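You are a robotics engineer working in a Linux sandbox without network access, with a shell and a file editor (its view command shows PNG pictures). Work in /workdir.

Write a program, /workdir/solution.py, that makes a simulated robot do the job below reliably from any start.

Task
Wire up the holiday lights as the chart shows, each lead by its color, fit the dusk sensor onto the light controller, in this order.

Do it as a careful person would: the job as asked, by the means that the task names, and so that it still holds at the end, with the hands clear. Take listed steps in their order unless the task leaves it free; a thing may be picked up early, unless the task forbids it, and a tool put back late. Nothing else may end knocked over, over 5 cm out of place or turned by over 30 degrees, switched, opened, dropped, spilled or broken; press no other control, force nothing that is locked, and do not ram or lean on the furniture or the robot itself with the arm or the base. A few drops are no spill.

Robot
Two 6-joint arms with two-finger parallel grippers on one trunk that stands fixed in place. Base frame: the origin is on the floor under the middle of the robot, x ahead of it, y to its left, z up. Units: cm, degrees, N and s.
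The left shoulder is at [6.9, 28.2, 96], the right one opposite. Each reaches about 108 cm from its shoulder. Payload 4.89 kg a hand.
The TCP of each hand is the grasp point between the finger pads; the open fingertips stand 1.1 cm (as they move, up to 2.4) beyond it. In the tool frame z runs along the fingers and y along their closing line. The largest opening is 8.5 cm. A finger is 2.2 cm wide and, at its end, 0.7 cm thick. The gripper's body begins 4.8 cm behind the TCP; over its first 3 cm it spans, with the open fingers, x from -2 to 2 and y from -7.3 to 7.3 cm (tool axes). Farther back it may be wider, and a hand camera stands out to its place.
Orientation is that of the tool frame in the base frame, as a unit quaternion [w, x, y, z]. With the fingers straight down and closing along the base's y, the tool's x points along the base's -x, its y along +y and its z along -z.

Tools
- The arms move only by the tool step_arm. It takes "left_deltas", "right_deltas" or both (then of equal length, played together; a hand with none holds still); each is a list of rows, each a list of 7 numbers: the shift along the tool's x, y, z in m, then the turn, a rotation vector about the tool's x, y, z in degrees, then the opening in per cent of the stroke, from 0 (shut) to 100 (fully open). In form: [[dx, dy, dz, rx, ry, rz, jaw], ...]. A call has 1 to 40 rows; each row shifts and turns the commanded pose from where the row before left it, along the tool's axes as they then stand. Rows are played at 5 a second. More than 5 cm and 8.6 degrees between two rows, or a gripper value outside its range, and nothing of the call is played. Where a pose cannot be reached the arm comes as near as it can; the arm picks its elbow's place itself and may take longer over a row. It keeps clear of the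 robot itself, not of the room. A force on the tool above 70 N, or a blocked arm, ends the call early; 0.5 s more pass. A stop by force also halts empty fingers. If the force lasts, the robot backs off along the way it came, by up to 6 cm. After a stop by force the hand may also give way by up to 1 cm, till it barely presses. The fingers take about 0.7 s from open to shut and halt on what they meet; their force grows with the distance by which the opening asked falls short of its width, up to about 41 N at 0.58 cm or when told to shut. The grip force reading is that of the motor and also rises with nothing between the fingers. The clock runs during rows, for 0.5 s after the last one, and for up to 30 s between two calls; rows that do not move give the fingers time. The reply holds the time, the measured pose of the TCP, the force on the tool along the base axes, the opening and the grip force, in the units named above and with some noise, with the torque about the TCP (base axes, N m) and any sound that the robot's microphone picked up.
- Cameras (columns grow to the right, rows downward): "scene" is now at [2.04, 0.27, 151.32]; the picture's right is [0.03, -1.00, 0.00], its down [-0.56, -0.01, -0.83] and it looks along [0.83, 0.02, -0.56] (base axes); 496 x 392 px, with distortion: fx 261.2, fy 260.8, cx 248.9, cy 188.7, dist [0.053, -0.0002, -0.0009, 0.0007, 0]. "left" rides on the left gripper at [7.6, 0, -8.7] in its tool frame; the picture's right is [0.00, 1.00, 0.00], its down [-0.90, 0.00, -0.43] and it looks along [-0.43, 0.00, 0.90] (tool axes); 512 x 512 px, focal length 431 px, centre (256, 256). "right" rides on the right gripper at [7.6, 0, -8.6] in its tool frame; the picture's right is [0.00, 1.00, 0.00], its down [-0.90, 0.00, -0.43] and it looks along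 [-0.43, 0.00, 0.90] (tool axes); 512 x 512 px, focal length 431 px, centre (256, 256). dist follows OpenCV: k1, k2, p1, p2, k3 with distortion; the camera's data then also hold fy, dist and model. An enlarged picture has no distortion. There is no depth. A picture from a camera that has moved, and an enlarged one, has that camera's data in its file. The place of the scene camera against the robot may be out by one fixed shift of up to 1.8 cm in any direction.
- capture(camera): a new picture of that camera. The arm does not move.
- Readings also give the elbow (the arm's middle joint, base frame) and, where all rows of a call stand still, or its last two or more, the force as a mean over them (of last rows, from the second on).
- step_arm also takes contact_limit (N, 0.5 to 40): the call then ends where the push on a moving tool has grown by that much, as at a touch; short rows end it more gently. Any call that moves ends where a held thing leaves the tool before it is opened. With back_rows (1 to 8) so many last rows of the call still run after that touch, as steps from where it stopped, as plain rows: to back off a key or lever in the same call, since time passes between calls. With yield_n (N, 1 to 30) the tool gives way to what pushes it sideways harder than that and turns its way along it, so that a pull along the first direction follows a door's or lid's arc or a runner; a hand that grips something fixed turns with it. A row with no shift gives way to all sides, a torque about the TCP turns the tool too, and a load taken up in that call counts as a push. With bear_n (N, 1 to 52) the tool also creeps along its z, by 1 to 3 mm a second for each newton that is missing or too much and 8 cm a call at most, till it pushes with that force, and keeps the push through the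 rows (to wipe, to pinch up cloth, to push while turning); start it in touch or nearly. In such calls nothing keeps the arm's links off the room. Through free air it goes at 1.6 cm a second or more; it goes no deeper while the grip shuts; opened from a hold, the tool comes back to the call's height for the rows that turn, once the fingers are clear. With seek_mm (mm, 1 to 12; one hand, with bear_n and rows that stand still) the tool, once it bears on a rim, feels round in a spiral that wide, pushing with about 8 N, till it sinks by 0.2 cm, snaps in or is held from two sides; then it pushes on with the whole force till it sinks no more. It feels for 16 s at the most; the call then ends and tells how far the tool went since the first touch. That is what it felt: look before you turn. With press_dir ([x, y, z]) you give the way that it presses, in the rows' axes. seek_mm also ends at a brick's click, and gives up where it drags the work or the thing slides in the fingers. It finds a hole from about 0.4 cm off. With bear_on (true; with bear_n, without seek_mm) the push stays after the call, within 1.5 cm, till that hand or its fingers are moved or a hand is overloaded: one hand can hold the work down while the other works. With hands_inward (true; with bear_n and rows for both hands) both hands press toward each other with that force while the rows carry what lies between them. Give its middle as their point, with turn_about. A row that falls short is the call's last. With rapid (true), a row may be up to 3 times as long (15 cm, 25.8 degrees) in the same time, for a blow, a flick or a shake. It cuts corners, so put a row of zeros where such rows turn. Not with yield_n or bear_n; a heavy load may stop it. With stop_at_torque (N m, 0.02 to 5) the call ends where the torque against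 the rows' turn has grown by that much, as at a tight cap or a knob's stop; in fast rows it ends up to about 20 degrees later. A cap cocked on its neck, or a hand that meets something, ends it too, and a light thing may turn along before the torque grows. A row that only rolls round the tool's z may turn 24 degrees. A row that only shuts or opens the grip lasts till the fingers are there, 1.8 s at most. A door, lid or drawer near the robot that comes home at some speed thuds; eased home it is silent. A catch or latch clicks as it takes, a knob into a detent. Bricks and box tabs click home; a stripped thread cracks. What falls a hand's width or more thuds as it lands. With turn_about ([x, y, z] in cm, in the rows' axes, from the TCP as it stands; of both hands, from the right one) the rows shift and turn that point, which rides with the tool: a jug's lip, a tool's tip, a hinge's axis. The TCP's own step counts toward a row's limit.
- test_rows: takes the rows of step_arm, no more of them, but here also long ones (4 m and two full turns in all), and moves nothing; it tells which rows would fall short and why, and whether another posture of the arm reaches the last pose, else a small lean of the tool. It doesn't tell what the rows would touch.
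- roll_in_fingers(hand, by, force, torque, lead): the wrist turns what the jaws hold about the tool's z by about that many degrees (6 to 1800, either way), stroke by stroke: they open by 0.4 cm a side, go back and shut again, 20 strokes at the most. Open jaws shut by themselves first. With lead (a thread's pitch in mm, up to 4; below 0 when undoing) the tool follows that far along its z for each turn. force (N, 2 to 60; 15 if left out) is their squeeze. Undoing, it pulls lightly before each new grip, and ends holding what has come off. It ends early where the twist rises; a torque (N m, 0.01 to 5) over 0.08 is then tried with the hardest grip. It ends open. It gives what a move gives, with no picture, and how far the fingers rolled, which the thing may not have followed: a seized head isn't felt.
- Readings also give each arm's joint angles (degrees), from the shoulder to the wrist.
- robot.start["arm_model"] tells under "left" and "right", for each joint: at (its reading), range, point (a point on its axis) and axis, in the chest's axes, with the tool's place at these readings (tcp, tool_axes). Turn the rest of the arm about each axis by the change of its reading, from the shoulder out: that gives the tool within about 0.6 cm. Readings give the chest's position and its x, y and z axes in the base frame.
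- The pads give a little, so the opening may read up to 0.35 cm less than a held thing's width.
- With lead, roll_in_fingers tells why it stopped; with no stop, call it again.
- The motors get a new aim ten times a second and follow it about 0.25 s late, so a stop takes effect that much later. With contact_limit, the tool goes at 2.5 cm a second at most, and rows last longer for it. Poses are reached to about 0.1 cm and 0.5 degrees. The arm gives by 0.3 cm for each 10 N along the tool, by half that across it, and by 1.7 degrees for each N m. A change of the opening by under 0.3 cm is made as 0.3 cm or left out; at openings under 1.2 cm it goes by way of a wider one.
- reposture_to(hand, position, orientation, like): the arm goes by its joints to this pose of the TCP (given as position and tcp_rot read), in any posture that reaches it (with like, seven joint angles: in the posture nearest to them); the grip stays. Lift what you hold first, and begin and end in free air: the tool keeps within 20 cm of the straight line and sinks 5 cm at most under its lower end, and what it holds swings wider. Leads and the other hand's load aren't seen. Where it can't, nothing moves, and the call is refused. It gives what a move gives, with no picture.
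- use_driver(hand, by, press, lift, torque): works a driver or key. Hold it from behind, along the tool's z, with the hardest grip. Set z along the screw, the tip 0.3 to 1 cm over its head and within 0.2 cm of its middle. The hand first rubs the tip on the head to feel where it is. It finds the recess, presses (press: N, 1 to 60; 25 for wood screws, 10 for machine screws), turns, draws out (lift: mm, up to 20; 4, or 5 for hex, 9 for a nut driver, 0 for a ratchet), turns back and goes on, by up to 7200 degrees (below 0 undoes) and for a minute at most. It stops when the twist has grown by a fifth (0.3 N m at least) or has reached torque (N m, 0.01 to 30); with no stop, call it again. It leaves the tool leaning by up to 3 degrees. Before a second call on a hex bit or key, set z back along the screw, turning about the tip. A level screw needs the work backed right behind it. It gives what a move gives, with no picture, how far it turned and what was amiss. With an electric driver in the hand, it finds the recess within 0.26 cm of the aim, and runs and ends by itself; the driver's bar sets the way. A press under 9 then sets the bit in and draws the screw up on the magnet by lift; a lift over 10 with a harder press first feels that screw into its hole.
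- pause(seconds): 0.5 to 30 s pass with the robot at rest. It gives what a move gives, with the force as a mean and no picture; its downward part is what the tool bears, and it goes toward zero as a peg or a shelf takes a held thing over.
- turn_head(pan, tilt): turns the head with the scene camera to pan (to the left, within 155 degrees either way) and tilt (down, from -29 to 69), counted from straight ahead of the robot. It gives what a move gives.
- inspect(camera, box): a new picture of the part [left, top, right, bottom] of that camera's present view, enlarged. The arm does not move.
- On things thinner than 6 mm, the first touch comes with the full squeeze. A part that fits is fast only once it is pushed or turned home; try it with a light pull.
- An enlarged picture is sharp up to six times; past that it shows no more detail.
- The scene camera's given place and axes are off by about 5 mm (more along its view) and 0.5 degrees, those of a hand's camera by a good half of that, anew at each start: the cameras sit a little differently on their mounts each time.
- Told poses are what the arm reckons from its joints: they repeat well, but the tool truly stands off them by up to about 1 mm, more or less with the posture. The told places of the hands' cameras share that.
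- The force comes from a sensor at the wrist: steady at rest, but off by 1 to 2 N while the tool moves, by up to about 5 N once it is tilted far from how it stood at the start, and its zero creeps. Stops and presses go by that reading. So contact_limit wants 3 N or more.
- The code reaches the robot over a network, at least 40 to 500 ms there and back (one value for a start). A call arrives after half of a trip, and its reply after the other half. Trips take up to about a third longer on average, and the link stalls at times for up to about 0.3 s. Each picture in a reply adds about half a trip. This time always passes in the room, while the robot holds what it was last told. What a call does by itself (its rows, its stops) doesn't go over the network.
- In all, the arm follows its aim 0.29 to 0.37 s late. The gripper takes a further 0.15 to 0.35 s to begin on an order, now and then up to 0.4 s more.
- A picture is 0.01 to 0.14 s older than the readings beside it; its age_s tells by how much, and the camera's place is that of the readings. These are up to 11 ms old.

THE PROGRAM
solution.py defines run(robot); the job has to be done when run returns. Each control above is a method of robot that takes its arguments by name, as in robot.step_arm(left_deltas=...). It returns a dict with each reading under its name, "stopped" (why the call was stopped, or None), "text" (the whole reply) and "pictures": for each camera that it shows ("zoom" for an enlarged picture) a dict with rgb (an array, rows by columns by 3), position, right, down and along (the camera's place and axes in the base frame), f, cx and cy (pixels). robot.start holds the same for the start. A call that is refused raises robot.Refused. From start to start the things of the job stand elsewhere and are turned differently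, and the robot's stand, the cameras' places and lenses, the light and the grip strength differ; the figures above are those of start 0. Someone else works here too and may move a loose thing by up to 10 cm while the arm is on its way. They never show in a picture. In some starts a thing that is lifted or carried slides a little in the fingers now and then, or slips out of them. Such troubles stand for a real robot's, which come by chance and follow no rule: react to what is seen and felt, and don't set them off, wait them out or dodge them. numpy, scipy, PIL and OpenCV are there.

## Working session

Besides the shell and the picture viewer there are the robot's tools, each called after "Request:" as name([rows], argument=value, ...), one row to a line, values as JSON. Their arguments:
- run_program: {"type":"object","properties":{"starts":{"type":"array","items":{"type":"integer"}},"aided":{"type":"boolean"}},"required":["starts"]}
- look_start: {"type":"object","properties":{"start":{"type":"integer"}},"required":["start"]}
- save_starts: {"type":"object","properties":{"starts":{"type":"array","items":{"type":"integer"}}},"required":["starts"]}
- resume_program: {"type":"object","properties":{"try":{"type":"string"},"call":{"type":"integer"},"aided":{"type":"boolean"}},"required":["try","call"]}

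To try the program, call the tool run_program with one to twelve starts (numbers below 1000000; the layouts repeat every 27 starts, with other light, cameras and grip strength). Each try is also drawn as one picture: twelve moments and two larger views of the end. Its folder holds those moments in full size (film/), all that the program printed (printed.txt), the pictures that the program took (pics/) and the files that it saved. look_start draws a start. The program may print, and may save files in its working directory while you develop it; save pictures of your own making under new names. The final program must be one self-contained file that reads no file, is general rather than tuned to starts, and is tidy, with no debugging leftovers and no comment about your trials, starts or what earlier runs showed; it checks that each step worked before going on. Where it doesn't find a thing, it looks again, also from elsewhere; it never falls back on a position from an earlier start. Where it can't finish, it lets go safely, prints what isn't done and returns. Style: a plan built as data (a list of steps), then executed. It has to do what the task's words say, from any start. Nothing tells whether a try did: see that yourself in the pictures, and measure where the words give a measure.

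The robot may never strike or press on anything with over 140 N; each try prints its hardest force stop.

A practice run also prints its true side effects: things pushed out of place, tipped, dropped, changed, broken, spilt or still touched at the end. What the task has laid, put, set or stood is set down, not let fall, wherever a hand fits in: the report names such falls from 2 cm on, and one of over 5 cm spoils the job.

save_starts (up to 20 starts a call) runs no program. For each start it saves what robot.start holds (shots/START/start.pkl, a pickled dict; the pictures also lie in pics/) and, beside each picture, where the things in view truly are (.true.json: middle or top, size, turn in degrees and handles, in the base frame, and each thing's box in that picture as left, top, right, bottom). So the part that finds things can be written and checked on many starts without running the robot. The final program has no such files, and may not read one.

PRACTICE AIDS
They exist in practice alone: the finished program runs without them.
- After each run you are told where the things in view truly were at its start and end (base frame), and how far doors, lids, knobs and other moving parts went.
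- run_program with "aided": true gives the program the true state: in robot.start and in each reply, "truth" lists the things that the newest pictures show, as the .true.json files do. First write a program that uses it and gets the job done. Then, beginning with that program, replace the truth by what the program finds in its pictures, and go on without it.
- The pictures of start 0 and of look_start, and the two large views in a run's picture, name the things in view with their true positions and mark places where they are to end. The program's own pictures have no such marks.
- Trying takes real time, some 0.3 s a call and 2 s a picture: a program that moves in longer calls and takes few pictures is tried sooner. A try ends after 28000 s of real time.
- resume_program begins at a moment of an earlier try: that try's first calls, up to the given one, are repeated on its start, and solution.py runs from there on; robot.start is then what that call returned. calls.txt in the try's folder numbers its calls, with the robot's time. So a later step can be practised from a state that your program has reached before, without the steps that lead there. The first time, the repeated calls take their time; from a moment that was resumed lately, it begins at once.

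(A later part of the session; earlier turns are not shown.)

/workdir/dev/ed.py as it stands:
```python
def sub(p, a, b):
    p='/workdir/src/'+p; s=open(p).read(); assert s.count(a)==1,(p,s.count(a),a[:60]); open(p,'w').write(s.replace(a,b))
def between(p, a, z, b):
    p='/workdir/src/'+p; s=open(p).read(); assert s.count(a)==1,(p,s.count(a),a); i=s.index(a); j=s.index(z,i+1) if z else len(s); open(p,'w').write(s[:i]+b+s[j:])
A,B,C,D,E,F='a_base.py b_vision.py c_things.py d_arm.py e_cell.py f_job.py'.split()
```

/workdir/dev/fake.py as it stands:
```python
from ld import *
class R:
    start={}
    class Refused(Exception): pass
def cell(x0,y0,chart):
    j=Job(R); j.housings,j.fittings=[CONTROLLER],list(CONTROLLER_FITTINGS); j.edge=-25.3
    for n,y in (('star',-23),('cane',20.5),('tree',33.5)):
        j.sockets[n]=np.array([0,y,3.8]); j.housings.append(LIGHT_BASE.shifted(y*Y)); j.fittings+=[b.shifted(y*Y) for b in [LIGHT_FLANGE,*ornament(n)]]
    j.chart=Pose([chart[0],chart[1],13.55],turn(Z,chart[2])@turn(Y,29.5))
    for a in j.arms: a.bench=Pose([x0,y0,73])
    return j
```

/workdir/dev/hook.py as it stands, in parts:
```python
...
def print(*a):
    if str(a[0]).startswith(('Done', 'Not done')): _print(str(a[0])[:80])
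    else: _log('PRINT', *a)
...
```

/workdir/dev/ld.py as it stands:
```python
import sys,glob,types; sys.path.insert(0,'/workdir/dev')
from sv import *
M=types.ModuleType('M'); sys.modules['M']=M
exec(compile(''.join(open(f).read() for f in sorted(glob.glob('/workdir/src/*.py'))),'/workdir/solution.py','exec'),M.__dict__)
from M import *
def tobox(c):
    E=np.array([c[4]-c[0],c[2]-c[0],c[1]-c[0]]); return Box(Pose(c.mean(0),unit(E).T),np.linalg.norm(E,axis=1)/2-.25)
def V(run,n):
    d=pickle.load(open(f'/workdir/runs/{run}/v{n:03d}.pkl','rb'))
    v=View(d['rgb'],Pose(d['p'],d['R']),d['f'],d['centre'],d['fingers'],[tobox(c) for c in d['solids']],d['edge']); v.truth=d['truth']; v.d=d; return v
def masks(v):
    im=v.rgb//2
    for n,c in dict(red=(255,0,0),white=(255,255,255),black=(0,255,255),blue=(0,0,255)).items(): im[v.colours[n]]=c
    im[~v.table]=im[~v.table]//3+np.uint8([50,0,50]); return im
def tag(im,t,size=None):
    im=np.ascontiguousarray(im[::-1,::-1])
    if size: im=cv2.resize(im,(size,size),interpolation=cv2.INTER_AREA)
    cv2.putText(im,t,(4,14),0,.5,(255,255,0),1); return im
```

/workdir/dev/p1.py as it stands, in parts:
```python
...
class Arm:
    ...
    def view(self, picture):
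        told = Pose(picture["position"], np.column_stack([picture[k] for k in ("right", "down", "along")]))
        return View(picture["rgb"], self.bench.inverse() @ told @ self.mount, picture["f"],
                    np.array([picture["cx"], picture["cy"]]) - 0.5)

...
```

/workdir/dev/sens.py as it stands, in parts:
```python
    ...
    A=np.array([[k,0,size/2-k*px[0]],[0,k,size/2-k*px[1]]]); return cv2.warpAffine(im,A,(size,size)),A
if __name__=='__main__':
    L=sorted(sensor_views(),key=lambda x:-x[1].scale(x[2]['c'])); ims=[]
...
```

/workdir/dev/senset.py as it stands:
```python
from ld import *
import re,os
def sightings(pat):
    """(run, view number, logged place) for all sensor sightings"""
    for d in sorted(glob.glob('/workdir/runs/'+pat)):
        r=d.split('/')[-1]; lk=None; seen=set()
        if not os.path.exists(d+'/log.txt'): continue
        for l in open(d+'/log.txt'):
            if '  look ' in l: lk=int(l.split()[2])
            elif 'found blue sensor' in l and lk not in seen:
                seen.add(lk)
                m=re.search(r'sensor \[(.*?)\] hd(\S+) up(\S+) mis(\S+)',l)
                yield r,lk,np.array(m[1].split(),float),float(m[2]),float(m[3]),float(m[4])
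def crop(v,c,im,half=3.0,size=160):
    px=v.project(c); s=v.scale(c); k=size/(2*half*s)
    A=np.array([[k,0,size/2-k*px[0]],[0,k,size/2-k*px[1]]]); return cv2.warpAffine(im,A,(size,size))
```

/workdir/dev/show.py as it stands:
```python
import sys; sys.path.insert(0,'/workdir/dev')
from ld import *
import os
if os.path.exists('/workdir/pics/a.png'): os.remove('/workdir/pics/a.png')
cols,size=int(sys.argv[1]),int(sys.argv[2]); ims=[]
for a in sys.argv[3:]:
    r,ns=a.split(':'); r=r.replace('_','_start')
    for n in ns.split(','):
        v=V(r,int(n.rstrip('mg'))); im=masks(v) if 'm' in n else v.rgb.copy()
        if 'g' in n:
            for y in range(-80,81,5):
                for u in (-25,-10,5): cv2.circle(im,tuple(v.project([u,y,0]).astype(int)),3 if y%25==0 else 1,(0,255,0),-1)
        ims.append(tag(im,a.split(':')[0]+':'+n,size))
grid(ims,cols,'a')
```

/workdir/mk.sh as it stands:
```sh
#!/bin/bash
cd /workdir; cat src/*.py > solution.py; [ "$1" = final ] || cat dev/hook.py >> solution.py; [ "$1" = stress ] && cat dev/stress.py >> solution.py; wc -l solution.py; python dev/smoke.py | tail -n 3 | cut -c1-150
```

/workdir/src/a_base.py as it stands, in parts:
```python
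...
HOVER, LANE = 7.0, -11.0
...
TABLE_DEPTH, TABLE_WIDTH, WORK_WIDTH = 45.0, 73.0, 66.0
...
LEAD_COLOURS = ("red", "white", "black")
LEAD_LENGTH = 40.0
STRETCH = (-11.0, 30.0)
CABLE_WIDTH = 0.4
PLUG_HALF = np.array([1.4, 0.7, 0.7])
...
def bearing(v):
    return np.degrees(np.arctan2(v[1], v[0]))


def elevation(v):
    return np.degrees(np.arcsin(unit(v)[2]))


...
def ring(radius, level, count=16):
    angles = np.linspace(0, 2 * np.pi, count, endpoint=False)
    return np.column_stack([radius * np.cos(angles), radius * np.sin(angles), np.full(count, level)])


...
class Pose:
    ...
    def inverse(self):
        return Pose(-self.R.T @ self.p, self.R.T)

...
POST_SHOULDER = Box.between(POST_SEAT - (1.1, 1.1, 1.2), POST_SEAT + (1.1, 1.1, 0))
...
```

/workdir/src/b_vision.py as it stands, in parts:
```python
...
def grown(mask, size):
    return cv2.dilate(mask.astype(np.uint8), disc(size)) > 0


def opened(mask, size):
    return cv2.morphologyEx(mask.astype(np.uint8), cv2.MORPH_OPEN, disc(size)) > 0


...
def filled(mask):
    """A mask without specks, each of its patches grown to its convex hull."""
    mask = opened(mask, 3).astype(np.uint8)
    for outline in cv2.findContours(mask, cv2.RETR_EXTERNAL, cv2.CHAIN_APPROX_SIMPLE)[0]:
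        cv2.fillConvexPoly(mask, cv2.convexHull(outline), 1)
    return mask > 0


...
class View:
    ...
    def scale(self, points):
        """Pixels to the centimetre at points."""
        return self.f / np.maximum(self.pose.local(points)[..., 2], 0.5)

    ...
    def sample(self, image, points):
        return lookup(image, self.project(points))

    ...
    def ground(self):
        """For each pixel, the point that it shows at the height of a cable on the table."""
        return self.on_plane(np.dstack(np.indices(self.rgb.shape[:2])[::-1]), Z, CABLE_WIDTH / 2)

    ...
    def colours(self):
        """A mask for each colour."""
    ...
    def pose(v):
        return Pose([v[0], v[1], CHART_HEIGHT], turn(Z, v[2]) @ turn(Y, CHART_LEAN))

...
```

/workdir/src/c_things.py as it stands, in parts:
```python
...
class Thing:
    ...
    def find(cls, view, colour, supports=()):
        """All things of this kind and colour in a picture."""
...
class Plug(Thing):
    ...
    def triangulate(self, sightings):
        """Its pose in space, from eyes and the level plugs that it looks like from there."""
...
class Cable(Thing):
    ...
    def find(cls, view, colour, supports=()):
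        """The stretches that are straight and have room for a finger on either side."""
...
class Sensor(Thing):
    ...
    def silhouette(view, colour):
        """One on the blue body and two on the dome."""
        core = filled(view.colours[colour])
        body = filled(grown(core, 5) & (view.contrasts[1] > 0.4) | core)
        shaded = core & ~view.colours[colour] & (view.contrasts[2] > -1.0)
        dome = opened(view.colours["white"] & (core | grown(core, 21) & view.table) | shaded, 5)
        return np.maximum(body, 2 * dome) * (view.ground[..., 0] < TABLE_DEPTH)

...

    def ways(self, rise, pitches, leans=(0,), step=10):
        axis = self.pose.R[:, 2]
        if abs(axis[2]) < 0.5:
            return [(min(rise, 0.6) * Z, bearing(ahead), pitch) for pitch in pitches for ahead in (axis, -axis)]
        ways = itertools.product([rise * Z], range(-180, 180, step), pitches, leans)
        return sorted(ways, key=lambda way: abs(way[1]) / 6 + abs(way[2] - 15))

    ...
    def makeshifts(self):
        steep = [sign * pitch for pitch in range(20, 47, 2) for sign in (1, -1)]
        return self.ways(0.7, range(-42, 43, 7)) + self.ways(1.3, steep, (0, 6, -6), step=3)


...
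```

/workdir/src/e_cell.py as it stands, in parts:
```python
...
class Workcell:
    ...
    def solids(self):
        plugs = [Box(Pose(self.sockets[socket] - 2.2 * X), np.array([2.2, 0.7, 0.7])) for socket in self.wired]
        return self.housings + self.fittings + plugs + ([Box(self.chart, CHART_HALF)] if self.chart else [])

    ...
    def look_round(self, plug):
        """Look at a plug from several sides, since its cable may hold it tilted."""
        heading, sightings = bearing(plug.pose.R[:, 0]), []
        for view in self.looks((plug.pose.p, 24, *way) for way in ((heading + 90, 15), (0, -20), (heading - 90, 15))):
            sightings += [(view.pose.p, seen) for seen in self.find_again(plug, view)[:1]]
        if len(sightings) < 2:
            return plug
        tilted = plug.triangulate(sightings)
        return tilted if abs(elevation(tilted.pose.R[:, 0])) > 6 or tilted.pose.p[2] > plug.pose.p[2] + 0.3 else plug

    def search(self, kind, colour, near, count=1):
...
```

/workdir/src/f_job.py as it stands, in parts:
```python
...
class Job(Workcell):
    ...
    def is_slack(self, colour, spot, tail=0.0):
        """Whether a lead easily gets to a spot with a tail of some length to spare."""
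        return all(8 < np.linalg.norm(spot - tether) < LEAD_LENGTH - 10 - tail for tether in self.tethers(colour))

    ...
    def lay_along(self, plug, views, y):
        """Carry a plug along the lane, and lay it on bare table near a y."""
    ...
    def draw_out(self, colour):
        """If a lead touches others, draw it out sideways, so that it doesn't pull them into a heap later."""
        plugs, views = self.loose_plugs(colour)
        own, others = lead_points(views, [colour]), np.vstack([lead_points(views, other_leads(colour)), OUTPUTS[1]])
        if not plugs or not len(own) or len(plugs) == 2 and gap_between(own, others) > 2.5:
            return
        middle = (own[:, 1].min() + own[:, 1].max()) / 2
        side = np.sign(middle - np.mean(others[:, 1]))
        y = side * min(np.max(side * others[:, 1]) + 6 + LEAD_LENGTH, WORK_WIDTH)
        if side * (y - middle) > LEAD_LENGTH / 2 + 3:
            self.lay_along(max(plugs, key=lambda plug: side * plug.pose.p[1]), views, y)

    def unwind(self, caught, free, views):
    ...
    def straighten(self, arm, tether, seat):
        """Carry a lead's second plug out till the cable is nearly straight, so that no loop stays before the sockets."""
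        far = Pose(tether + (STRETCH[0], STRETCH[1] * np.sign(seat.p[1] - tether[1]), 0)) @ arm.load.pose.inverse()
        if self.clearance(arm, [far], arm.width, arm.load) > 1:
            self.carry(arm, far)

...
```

View /workdir/pics/a.png

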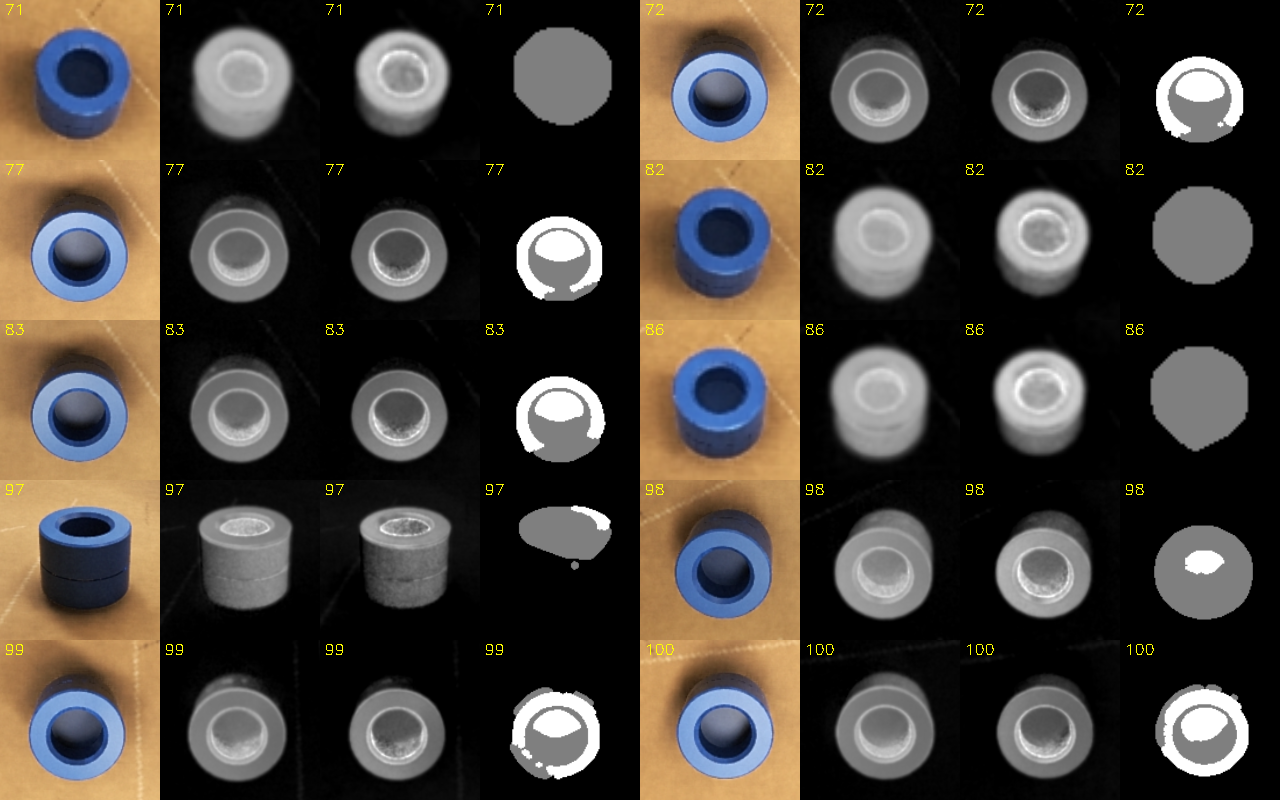

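```bash
cd /workdir; cat > /tmp/t13.py <<'E'
import sys; sys.path.insert(0,'/workdir/dev')
from senset import *
def st(v,c,rad,z):
    pts=np.vstack([ring(r,z,24) for r in rad])+c
    a=np.array([v.sample(k,pts) for k in v.contrasts])
    return ' '.join('%5.2f/%5.2f/%5.2f'%tuple(np.percentile(k,[10,50,90]))+' |' for k in a)
last=None
for pat in ('019*','020*','026*','030*'):
  for r,n,c,hd,up,mis in sightings(pat):
    if up==1 and mis<0.12 and r!=last:
        v=V(r,n)
        if v.scale(c)>18:
            last=r; print(r[:3],r[9:],n,'dome',st(v,c,(0.2,0.45,0.7),1.7),' ring',st(v,c,(1.3,1.35),1.4))
for n in (72,77,98,99):
    v=V('030_start1087',n); c=np.array([-11.35,-48,1.75]); print(n,'hollow',st(v,c,(0.2,0.45,0.7),1.4),' ring',st(v,c,(1.3,1.4),1.4))
E
python /tmp/t13.py
```

```text
019 1013 50 dome -0.25/-0.24/-0.21 |  0.38/ 0.41/ 0.43 |  0.27/ 0.40/ 0.46 |  ring -0.83/-0.75/-0.51 |  0.96/ 1.05/ 1.11 | -1.04/-0.82/-0.40 |
019 1014 51 dome -0.25/-0.25/-0.22 |  0.39/ 0.41/ 0.42 |  0.28/ 0.42/ 0.49 |  ring -0.85/-0.77/-0.55 |  0.98/ 1.08/ 1.12 | -1.02/-0.82/-0.45 |
019 1015 22 dome -0.24/-0.24/-0.23 |  0.37/ 0.39/ 0.41 |  0.41/ 0.46/ 0.51 |  ring -0.82/-0.77/-0.65 |  1.00/ 1.06/ 1.09 | -0.85/-0.63/-0.54 |
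019 1016 50 dome -0.22/-0.22/-0.21 |  0.44/ 0.44/ 0.46 |  0.38/ 0.42/ 0.45 |  ring -0.80/-0.74/-0.36 |  0.92/ 1.13/ 1.15 | -0.82/-0.67/-0.58 |
019 1018 51 dome -0.27/-0.26/-0.24 |  0.37/ 0.40/ 0.42 |  0.33/ 0.47/ 0.53 |  ring -0.85/-0.79/-0.53 |  0.95/ 1.08/ 1.13 | -1.05/-0.78/-0.35 |
019 1019 49 dome -0.26/-0.25/-0.24 |  0.41/ 0.43/ 0.45 |  0.39/ 0.46/ 0.51 |  ring -0.82/-0.76/-0.29 |  0.79/ 1.09/ 1.13 | -0.82/-0.68/-0.49 |
019 1020 50 dome -0.26/-0.25/-0.24 |  0.39/ 0.41/ 0.42 |  0.32/ 0.41/ 0.47 |  ring -0.80/-0.75/-0.52 |  0.94/ 1.07/ 1.12 | -0.97/-0.86/-0.51 |
019 1023 22 dome -0.25/-0.25/-0.24 |  0.41/ 0.42/ 0.44 |  0.40/ 0.48/ 0.53 |  ring -0.82/-0.74/-0.54 |  0.99/ 1.07/ 1.11 | -0.86/-0.67/-0.54 |
019 1024 57 dome -0.27/-0.26/-0.25 |  0.38/ 0.41/ 0.43 |  0.38/ 0.49/ 0.53 |  ring -0.84/-0.78/-0.44 |  0.90/ 1.07/ 1.11 | -0.84/-0.74/-0.44 |
019 1025 49 dome -0.27/-0.25/-0.23 |  0.37/ 0.40/ 0.42 |  0.32/ 0.45/ 0.51 |  ring -0.83/-0.77/-0.58 |  0.99/ 1.07/ 1.10 | -1.00/-0.79/-0.52 |
020 1015 22 dome -0.24/-0.23/-0.22 |  0.37/ 0.39/ 0.42 |  0.39/ 0.45/ 0.49 |  ring -0.83/-0.76/-0.62 |  0.98/ 1.06/ 1.10 | -0.88/-0.66/-0.56 |
020 1017 49 dome -0.27/-0.26/-0.26 |  0.39/ 0.40/ 0.41 |  0.69/ 0.74/ 0.77 |  ring -0.85/-0.74/-0.54 |  0.81/ 1.03/ 1.08 | -0.42/-0.27/ 0.15 |
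020 1022 22 dome -0.26/-0.25/-0.23 |  0.39/ 0.41/ 0.43 |  0.32/ 0.42/ 0.51 |  ring -0.83/-0.75/-0.51 |  0.98/ 1.07/ 1.12 | -1.01/-0.78/-0.55 |
020 1023 22 dome -0.25/-0.25/-0.23 |  0.39/ 0.41/ 0.43 |  0.37/ 0.46/ 0.51 |  ring -0.82/-0.75/-0.55 |  0.97/ 1.07/ 1.11 | -0.84/-0.69/-0.55 |
020 1026 22 dome -0.22/-0.21/-0.20 |  0.40/ 0.42/ 0.44 |  0.20/ 0.33/ 0.39 |  ring -0.77/-0.73/-0.54 |  1.02/ 1.09/ 1.12 | -1.04/-0.84/-0.62 |
020 1027 22 dome -0.28/-0.27/-0.25 |  0.35/ 0.37/ 0.39 |  0.58/ 0.73/ 0.78 |  ring -0.86/-0.80/-0.69 |  0.99/ 1.04/ 1.09 | -0.73/-0.52/-0.39 |
020 1032 50 dome -0.29/-0.29/-0.28 |  0.40/ 0.41/ 0.42 |  0.73/ 0.80/ 0.82 |  ring -0.86/-0.83/-0.60 |  0.85/ 1.06/ 1.08 | -0.35/-0.24/ 0.17 |
026 1021 107 dome -0.22/-0.21/-0.19 |  0.40/ 0.42/ 0.44 |  0.24/ 0.33/ 0.40 |  ring -0.80/-0.71/-0.39 |  0.88/ 1.06/ 1.10 | -0.99/-0.79/-0.55 |
026 1031 72 dome -0.25/-0.24/-0.22 |  0.38/ 0.41/ 0.43 |  0.29/ 0.38/ 0.45 |  ring -0.84/-0.77/-0.41 |  0.92/ 1.09/ 1.13 | -1.04/-0.86/-0.49 |
026 1044 48 dome -0.27/-0.27/-0.26 |  0.38/ 0.39/ 0.40 |  0.70/ 0.74/ 0.77 |  ring -0.84/-0.76/-0.53 |  0.82/ 1.04/ 1.08 | -0.44/-0.30/ 0.12 |
026 1048 133 dome -0.23/-0.22/-0.21 |  0.38/ 0.41/ 0.43 |  0.28/ 0.37/ 0.44 |  ring -0.81/-0.74/-0.52 |  0.97/ 1.07/ 1.12 | -1.01/-0.85/-0.59 |
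026 1049 22 dome -0.25/-0.24/-0.23 |  0.41/ 0.43/ 0.44 |  0.37/ 0.45/ 0.50 |  ring -0.81/-0.75/-0.44 |  0.94/ 1.07/ 1.11 | -0.87/-0.70/-0.51 |
026 1059 48 dome -0.28/-0.27/-0.27 |  0.43/ 0.44/ 0.45 |  0.66/ 0.73/ 0.76 |  ring -0.86/-0.79/-0.58 |  0.81/ 1.06/ 1.09 | -0.35/-0.24/ 0.20 |
026 1064 48 dome -0.29/-0.29/-0.28 |  0.46/ 0.46/ 0.47 |  0.64/ 0.68/ 0.70 |  ring -0.86/-0.79/-0.23 |  0.43/ 1.09/ 1.13 | -0.76/-0.50/ 0.26 |
026 1066 54 dome -0.27/-0.26/-0.23 |  0.37/ 0.39/ 0.42 |  0.29/ 0.39/ 0.47 |  ring -0.84/-0.77/-0.51 |  0.94/ 1.07/ 1.11 | -1.04/-0.86/-0.51 |
030 1083 22 dome -0.27/-0.26/-0.25 |  0.38/ 0.40/ 0.42 |  0.51/ 0.55/ 0.60 |  ring -0.82/-0.76/-0.62 |  0.98/ 1.05/ 1.09 | -0.82/-0.57/-0.49 |
030 1084 22 dome -0.22/-0.22/-0.21 |  0.39/ 0.40/ 0.41 |  0.38/ 0.44/ 0.49 |  ring -0.81/-0.72/-0.62 |  1.00/ 1.05/ 1.09 | -0.81/-0.60/-0.49 |
030 1087 22 dome -0.21/-0.20/-0.19 |  0.41/ 0.42/ 0.44 |  0.22/ 0.31/ 0.35 |  ring -0.77/-0.70/-0.54 |  1.03/ 1.08/ 1.11 | -1.01/-0.80/-0.67 |
030 1088 22 dome -0.26/-0.25/-0.25 |  0.40/ 0.42/ 0.45 |  0.52/ 0.56/ 0.58 |  ring -0.81/-0.73/-0.58 |  0.96/ 1.04/ 1.08 | -0.72/-0.52/-0.43 |
030 1089 63 dome -0.27/-0.26/-0.25 |  0.44/ 0.46/ 0.47 |  0.47/ 0.53/ 0.58 |  ring -0.86/-0.80/-0.54 |  1.00/ 1.10/ 1.13 | -0.79/-0.50/-0.40 |
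030 1092 57 dome -0.28/-0.28/-0.28 |  0.47/ 0.48/ 0.48 |  0.64/ 0.68/ 0.69 |  ring -0.87/-0.82/-0.27 |  0.72/ 1.11/ 1.14 | -0.72/-0.42/-0.26 |
030 1094 50 dome -0.26/-0.24/-0.21 |  0.36/ 0.39/ 0.42 |  0.22/ 0.38/ 0.45 |  ring -0.85/-0.77/-0.48 |  0.93/ 1.09/ 1.12 | -1.16/-0.87/-0.39 |
030 1095 53 dome -0.24/-0.23/-0.20 |  0.39/ 0.42/ 0.45 |  0.23/ 0.36/ 0.42 |  ring -0.81/-0.73/-0.42 |  0.92/ 1.07/ 1.10 | -1.07/-0.83/-0.41 |
72 hollow -0.48/-0.29/-0.28 |  0.58/ 0.59/ 1.01 | -2.21/-0.59/-0.24 |  ring -0.53/-0.46/-0.39 |  0.62/ 0.68/ 0.75 | -0.03/ 0.07/ 0.17 |
77 hollow -0.50/-0.29/-0.28 |  0.58/ 0.61/ 1.03 | -2.19/-0.59/-0.24 |  ring -0.53/-0.45/-0.38 |  0.62/ 0.67/ 0.75 | -0.03/ 0.08/ 0.18 |
98 hollow -0.79/-0.54/-0.42 |  0.78/ 0.94/ 1.14 | -1.87/-1.20/-0.50 |  ring -0.68/-0.61/-0.08 |  0.33/ 0.86/ 0.93 | -0.65/-0.20/-0.08 |
99 hollow -0.58/-0.33/-0.31 |  0.64/ 0.68/ 0.99 | -2.17/-1.00/-0.50 |  ring -0.54/-0.50/-0.41 |  0.64/ 0.70/ 0.75 | -0.04/ 0.03/ 0.12 |
```

```bash
cd /workdir; cat > /tmp/t14.py <<'E'
import sys; sys.path.insert(0,'/workdir/dev')
from senset import *
from multiprocessing import Pool
old=Sensor.silhouette
def new(view, colour):
    red, blue, light = view.contrasts
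    tinted = (blue > 0.55) & (red < -0.2) & grown(filled(view.colours[colour]), 2.5 * view.table_scale)
    core = filled(opened(tinted, 5) | view.colours[colour])
    body = filled(grown(core, 3) & (blue > 0.4) | core)
    shaded = core & (light > -1.0)
    dome = opened((view.colours["white"] & grown(core, 21) & view.table | shaded) & ~tinted, 5)
    return np.maximum(body, 2 * dome) * (view.ground[..., 0] < TABLE_DEPTH)
def one(a):
    r,n,c,hd,up,mis=a; v=V(r,n); out=[]
    sup=[b for b in v.solids[:4]]+[POST_SHOULDER]
    for f in (old,new):
        Sensor.silhouette=staticmethod(f)
        s=Sensor.find(v,'blue',sup)
        out.append((s[0].pose.p,s[0].pose.R[2,2],s[0].misfit,len(s)) if s else None)
    return r,n,v.scale(c),out
if __name__=='__main__':
    L=[a for p in ('026*','027*','030*') for a in sightings(p)]
    L+=[('030_start1087',n,np.array([-11.35,-48,1.75]),0,0,0) for n in (72,77,83,100)]
    print(len(L))
    R=Pool(2).map(one,L); pickle.dump(R,open('/tmp/r14.pkl','wb'))
    d=[]
    for r,n,s,(a,b) in R:
        if a and b and np.linalg.norm(a[0]-b[0])<0.12 and abs(a[1]-b[1])<.1 and abs(a[2]-b[2])<0.04 and a[3]==b[3]: d.append(b[2]-a[2]); continue
        f=lambda t: f'{t[0]} up{t[1]:.0f} m{t[2]:.2f} n{t[3]}' if t else None
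        print(r[:3],r[9:],n,f's{s:.0f}',f(a),'->',f(b))
    print(len(d),np.mean(d))
E
time python /tmp/t14.py
```

```text
172
026 1021 20 s9 None -> None
026 1048 20 s9 None -> None
026 1064 20 s7 None -> None
027 1082 62 s22 [  6.86 -56.85   1.7 ] up0 m0.12 n1 -> [  6.55 -56.73   1.7 ] up0 m0.07 n1
027 1082 64 s16 [  6.64 -39.92   1.4 ] up1 m0.11 n1 -> [  6.58 -39.92   1.4 ] up1 m0.04 n1
027 1087 20 s10 None -> None
027 1087 24 s10 None -> None
027 1088 75 s12 [  5.18 -36.25   1.7 ] up0 m0.06 n1 -> [  5.07 -36.2    1.4 ] up-1 m0.01 n1
027 1088 78 s12 [  5.23 -36.2    1.4 ] up-1 m0.05 n1 -> [  5.05 -36.19   1.4 ] up-1 m0.01 n1
027 1088 80 s12 [  5.19 -36.21   1.4 ] up-1 m0.05 n1 -> [  5.06 -36.2    1.4 ] up-1 m0.02 n1
027 1088 82 s12 [  5.13 -36.24   1.7 ] up0 m0.05 n1 -> [  5.05 -36.19   1.4 ] up-1 m0.01 n1
027 1088 85 s12 [  5.23 -36.21   1.4 ] up-1 m0.05 n1 -> [  5.06 -36.2    1.4 ] up-1 m0.02 n1
027 1088 87 s12 [  5.2  -36.19   1.4 ] up-1 m0.05 n1 -> [  5.05 -36.18   1.4 ] up-1 m0.02 n1
027 1088 89 s12 [  5.12 -36.25   1.7 ] up0 m0.05 n1 -> [  5.04 -36.21   1.4 ] up-1 m0.02 n1
027 1089 20 s8 None -> None
027 1090 20 s10 [ -6.82 -34.03   1.4 ] up1 m0.43 n1 -> [ -6.69 -34.     1.4 ] up1 m0.42 n1
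027 1090 24 s11 None -> None
027 1090 58 s11 [  6.41 -46.07   1.4 ] up1 m0.03 n1 -> [  6.37 -46.07   1.4 ] up1 m0.07 n1
030 1083 24 s9 None -> None
030 1084 24 s9 None -> None
030 1087 20 s10 None -> None
030 1087 69 s24 [  2.15 -34.34   1.4 ] up-1 m0.06 n1 -> [  2.07 -34.31   1.4 ] up-1 m0.01 n1
030 1087 70 s11 [-11.3  -48.02   1.4 ] up-1 m0.05 n1 -> [-11.45 -48.02   1.4 ] up-1 m0.01 n1
030 1087 73 s11 [-11.31 -48.03   1.4 ] up-1 m0.06 n1 -> [-11.46 -48.01   1.4 ] up-1 m0.02 n1
030 1087 75 s23 [-11.99 -47.98   1.7 ] up0 m0.49 n1 -> [-11.78 -48.08   1.7 ] up0 m0.07 n1
030 1087 76 s23 [-11.48 -48.2    1.4 ] up-1 m0.07 n1 -> [-11.56 -48.1    1.4 ] up-1 m0.02 n1
030 1087 83 s23 [-12.07 -48.11   1.7 ] up0 m0.46 n1 -> [-11.83 -48.     1.4 ] up-1 m0.07 n1
030 1087 86 s11 [-11.37 -47.98   1.7 ] up0 m0.05 n1 -> [-11.44 -48.02   1.4 ] up-1 m0.01 n1
030 1087 89 s11 [-11.36 -48.     1.7 ] up0 m0.04 n1 -> [-11.45 -48.02   1.4 ] up-1 m0.02 n1
030 1087 92 s11 [-11.39 -48.02   1.7 ] up0 m0.05 n1 -> [-11.45 -48.03   1.4 ] up-1 m0.02 n1
030 1087 95 s11 [-11.43 -48.05   1.7 ] up0 m0.05 n1 -> [-11.48 -48.04   1.4 ] up-1 m0.02 n1
030 1087 97 s21 [-13.14 -49.59   1.7 ] up0 m0.32 n1 -> [-12.12 -48.39   1.7 ] up0 m0.09 n1
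030 1087 98 s23 [-11.68 -47.73   1.7 ] up0 m0.16 n1 -> [-11.63 -47.87   1.4 ] up-1 m0.03 n1
030 1087 99 s23 [-11.89 -47.99   1.7 ] up0 m0.49 n1 -> [-11.76 -48.14   1.4 ] up-1 m0.06 n1
030 1088 24 s9 None -> None
030 1089 20 s8 None -> None
030 1092 20 s9 None -> None
030 1094 20 s8 None -> None
030 1087 72 s23 None -> [-11.85 -48.01   1.4 ] up-1 m0.07 n1
030 1087 77 s24 None -> [-11.83 -48.     1.4 ] up-1 m0.07 n1
030 1087 83 s23 [-12.07 -48.11   1.7 ] up0 m0.46 n1 -> [-11.83 -48.     1.4 ] up-1 m0.07 n1
030 1087 100 s23 None -> [-11.72 -47.81   1.4 ] up-1 m0.05 n1
130 -0.0003428324727601873
real	0m52.091s
user	1m40.365s
sys	0m0.699s
```

```bash
cd /workdir; ls runs/030_start1087 | grep -v "^v" ; grep -ih "sensor" runs/030_start1087/*.txt runs/027_start1088/*.txt | grep -v "^\[" | head; python dev/show.py 4 320 030_1087:75,76 027_1090:58 027_1082:62
```

```text
calls.txt
film
film.png
log.txt
pics
printed.txt
solution.py
Not done: fit the dusk sensor
Not done: fit the dusk sensor
```

View /workdir/pics/a.png

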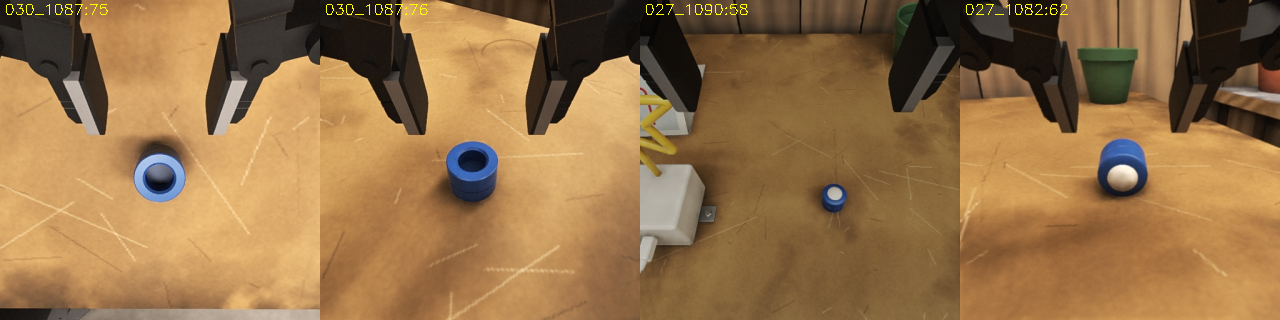

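```bash
cd /workdir/dev; cat > /tmp/e1.py <<'E'
from ed import *
between(C,'''        core = filled(view.colours[colour])
''','''        return np.maximum(body, 2 * dome)''','''        red, blue, light = view.contrasts
        pale = (blue > 0.55) & (red < -0.2) & grown(filled(view.colours[colour]), 2.5 * view.table_scale)
        core = filled(view.colours[colour] | opened(pale, 5))
        body = filled(core | grown(core, 3) & (blue > 0.4))
        dome = opened(~pale & (core & (light > -1.0) | view.colours["white"] & grown(core, 21) & view.table), 5)
''')
sub(C,'''        axis = self.pose.R[:, 2]
        if abs(axis[2]) < 0.5:
            return [(min(rise, 0.6) * Z, bearing(ahead), pitch) for pitch in pitches for ahead in (axis, -axis)]
''','''        axis = self.pose.R[:, 2]
        if abs(axis[2]) < 0.5:
            return [(min(rise, 0.6) * Z, bearing(ahead) + skew, pitch)
                    for skew, pitch, ahead in itertools.product(skews, pitches, (axis, -axis))]
''')
sub(C,'def ways(self, rise, pitches, leans=(0,), step=10):','def ways(self, rise, pitches, leans=(0,), skews=(0,), step=10):\n        """Approaches so far above its middle: from all round if it stands, along its axis if it lies."""')
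sub(C,'self.ways(1.3, steep, (0, 6, -6), step=3)','self.ways(1.3, steep, (0, 6, -6), (0, 20, -20), step=3)')
sub(F,'''        y = side * min(np.max(side * others[:, 1]) + 6 + LEAD_LENGTH, WORK_WIDTH)
        if side * (y - middle) > LEAD_LENGTH / 2 + 3:
            self.lay_along(max(plugs, key=lambda plug: side * plug.pose.p[1]), views, y)
''','''        if WORK_WIDTH - side * middle > LEAD_LENGTH / 2 + 3:
            self.lay_along(max(plugs, key=lambda plug: side * plug.pose.p[1]), views, side * WORK_WIDTH)
''')
sub(A,'''LEAD_LENGTH = 40.0
STRETCH = (-11.0, 30.0)
''','''LEAD_LENGTH, LEAD_SPAN = 40.0, 30.0  # the second is what it spans with slack to spare
''')
sub(F,'''        far = Pose(tether + (STRETCH[0], STRETCH[1] * np.sign(seat.p[1] - tether[1]), 0)) @ arm.load.pose.inverse()
''','''        far = Pose(tether + (LANE, LEAD_SPAN * np.sign(seat.p[1] - tether[1]), 0)) @ arm.load.pose.inverse()
''')
sub(F,'< LEAD_LENGTH - 10 - tail','< LEAD_SPAN - tail')
sub(E,'''        if len(sightings) < 2:
            return plug
        tilted = plug.triangulate(sightings)
        return tilted if abs(elevation(tilted.pose.R[:, 0])) > 6 or''','''        if len(sightings) < 2:
            return plug
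        clear = [(eye, seen) for eye, seen in sightings if seen.misfit < plug.clear_misfit]
        tilted = plug.triangulate(clear if len(clear) > 1 else sightings)
        return tilted if abs(elevation(tilted.pose.R[:, 0])) > 8 or''')
E
PYTHONPATH=. python /tmp/e1.py; cd ..; ./mk.sh; cat /tmp/t6.py; for s in 1 2; do python /tmp/t6.py $s | tail -n 12 & done; wait
```

```text
1639 solution.py
undefined set() unused set()
Not done: calibrate the left hand; calibrate the right hand; survey the bench; m
import sys,time; sys.path.insert(0,'/workdir/dev')
from fake import *
np.set_printoptions(precision=1,suppress=True)
seats = [Pose(POST_SEAT + SENSOR_HALF * Z, turn(Z, spin)) for spin in sorted(range(-165, 181, 15), key=abs)]
rng=np.random.default_rng(int(sys.argv[1]))
def sim(j,s):
    hops=[]
    j.looks=lambda aims: []
    def spots(views,c,ideal,room):
        P=lattice(np.arange(j.edge + 5, 14, 1.5), np.arange(-66, 67, 2.0), 0).reshape(-1, 3)
        r=np.minimum(np.linalg.norm((P-cur[0].pose.p)[:,:2],axis=1)-2.5, np.min([b.distance(P) for b in j.housings],0)-1)
        o=np.argsort(np.linalg.norm(P - ideal, axis=1) - 5 * np.minimum(r, room + 2)); return P[o][r[o]>room]
    j.bare_spots=spots; cur=[s]
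    def take(t,goals,**k):
        c=j.choose(t,goals,**k)
        if not c: raise Awkward('x')
        return c[0],c[2]
    j.take=take
    def lay(arm,goal): cur[0]=Sensor('blue',goal); hops.append(f"{goal.p[0]:.0f}:{goal.R[2,2]:.0f}")
    j.lay_down=lay
    for _ in range(5):
        if j.choose(cur[0],seats,firm=True): return True,hops
        try: j.set_aside(cur[0])
        except Awkward: return False,hops
    return False,hops
n=ok=0
for k in range(70):
    x0,y0=rng.choice([83,83,83,88]),rng.choice([0,5,10,-10,-20]); j=cell(x0,y0,(rng.uniform(27,32),rng.uniform(-12,0),rng.uniform(-14,14)))
    rest=rng.choice([0,1,1,2]); p=np.array([rng.uniform(-15,16),rng.uniform(-48,-4),0]); lev=0
    for b in j.housings:
        if b.distance(p+3*Z)<-0.5: lev=b.top
    r=Sensor.rests[rest][0]; h=rng.uniform(-180,180); s=Sensor('blue',Pose(p+lev*Z+r.p,turn(Z,h)@r.R),lev)
    if min(b.distance(s.pose.p) for b in j.solids)<(1.39 if lev else 1.8): continue
    t=time.time(); good,hops=sim(j,s); n+=1; ok+=good
    if not good or len(hops)>2 or time.time()-t>8: print(good,x0,y0,rest,s.pose.p,round(h),hops,round(time.time()-t,1))
print(ok,n)
True 88 -20 2 [ 12.7 -29.4   1.4] 32 ['-11:-1', '-16:0', '7:1'] 4.6
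False 83 -10 1 [ 11.9 -20.2   1.7] 112 [] 0.2
True 83 -20 2 [ -2.  -18.7   1.4] -16 ['-11:-1', '-16:0', '7:1'] 2.9
False 83 10 1 [ 15.1 -13.9   1.7] 105 [] 0.1
True 83 -20 2 [  7.7 -39.7   1.4] -39 ['-11:-1', '-16:0', '7:1'] 2.9
False 83 -20 1 [ -1.7 -17.9   1.7] -124 [] 0.3
True 83 -20 2 [  4.2 -37.    1.4] -36 ['-11:-1', '-16:0', '7:1'] 2.9
True 83 10 2 [ -5.7 -12.2   1.4] -12 ['-11:-1', '-16:0', '7:1'] 2.0
59 62
False 83 -20 1 [  6.  -26.3   8.7] 149 [] 0.2
False 88 -10 0 [ 14.1 -20.8   1.4] -123 [] 10.7
False 88 -20 0 [  7.8 -20.3   8.4] -176 [] 13.4
False 83 10 1 [ -2.6 -25.    1.7] -63 [] 0.4
True 88 -10 2 [  6.4 -43.4   1.4] 13 ['-11:-1', '-16:0', '7:1'] 3.5
52 56
```

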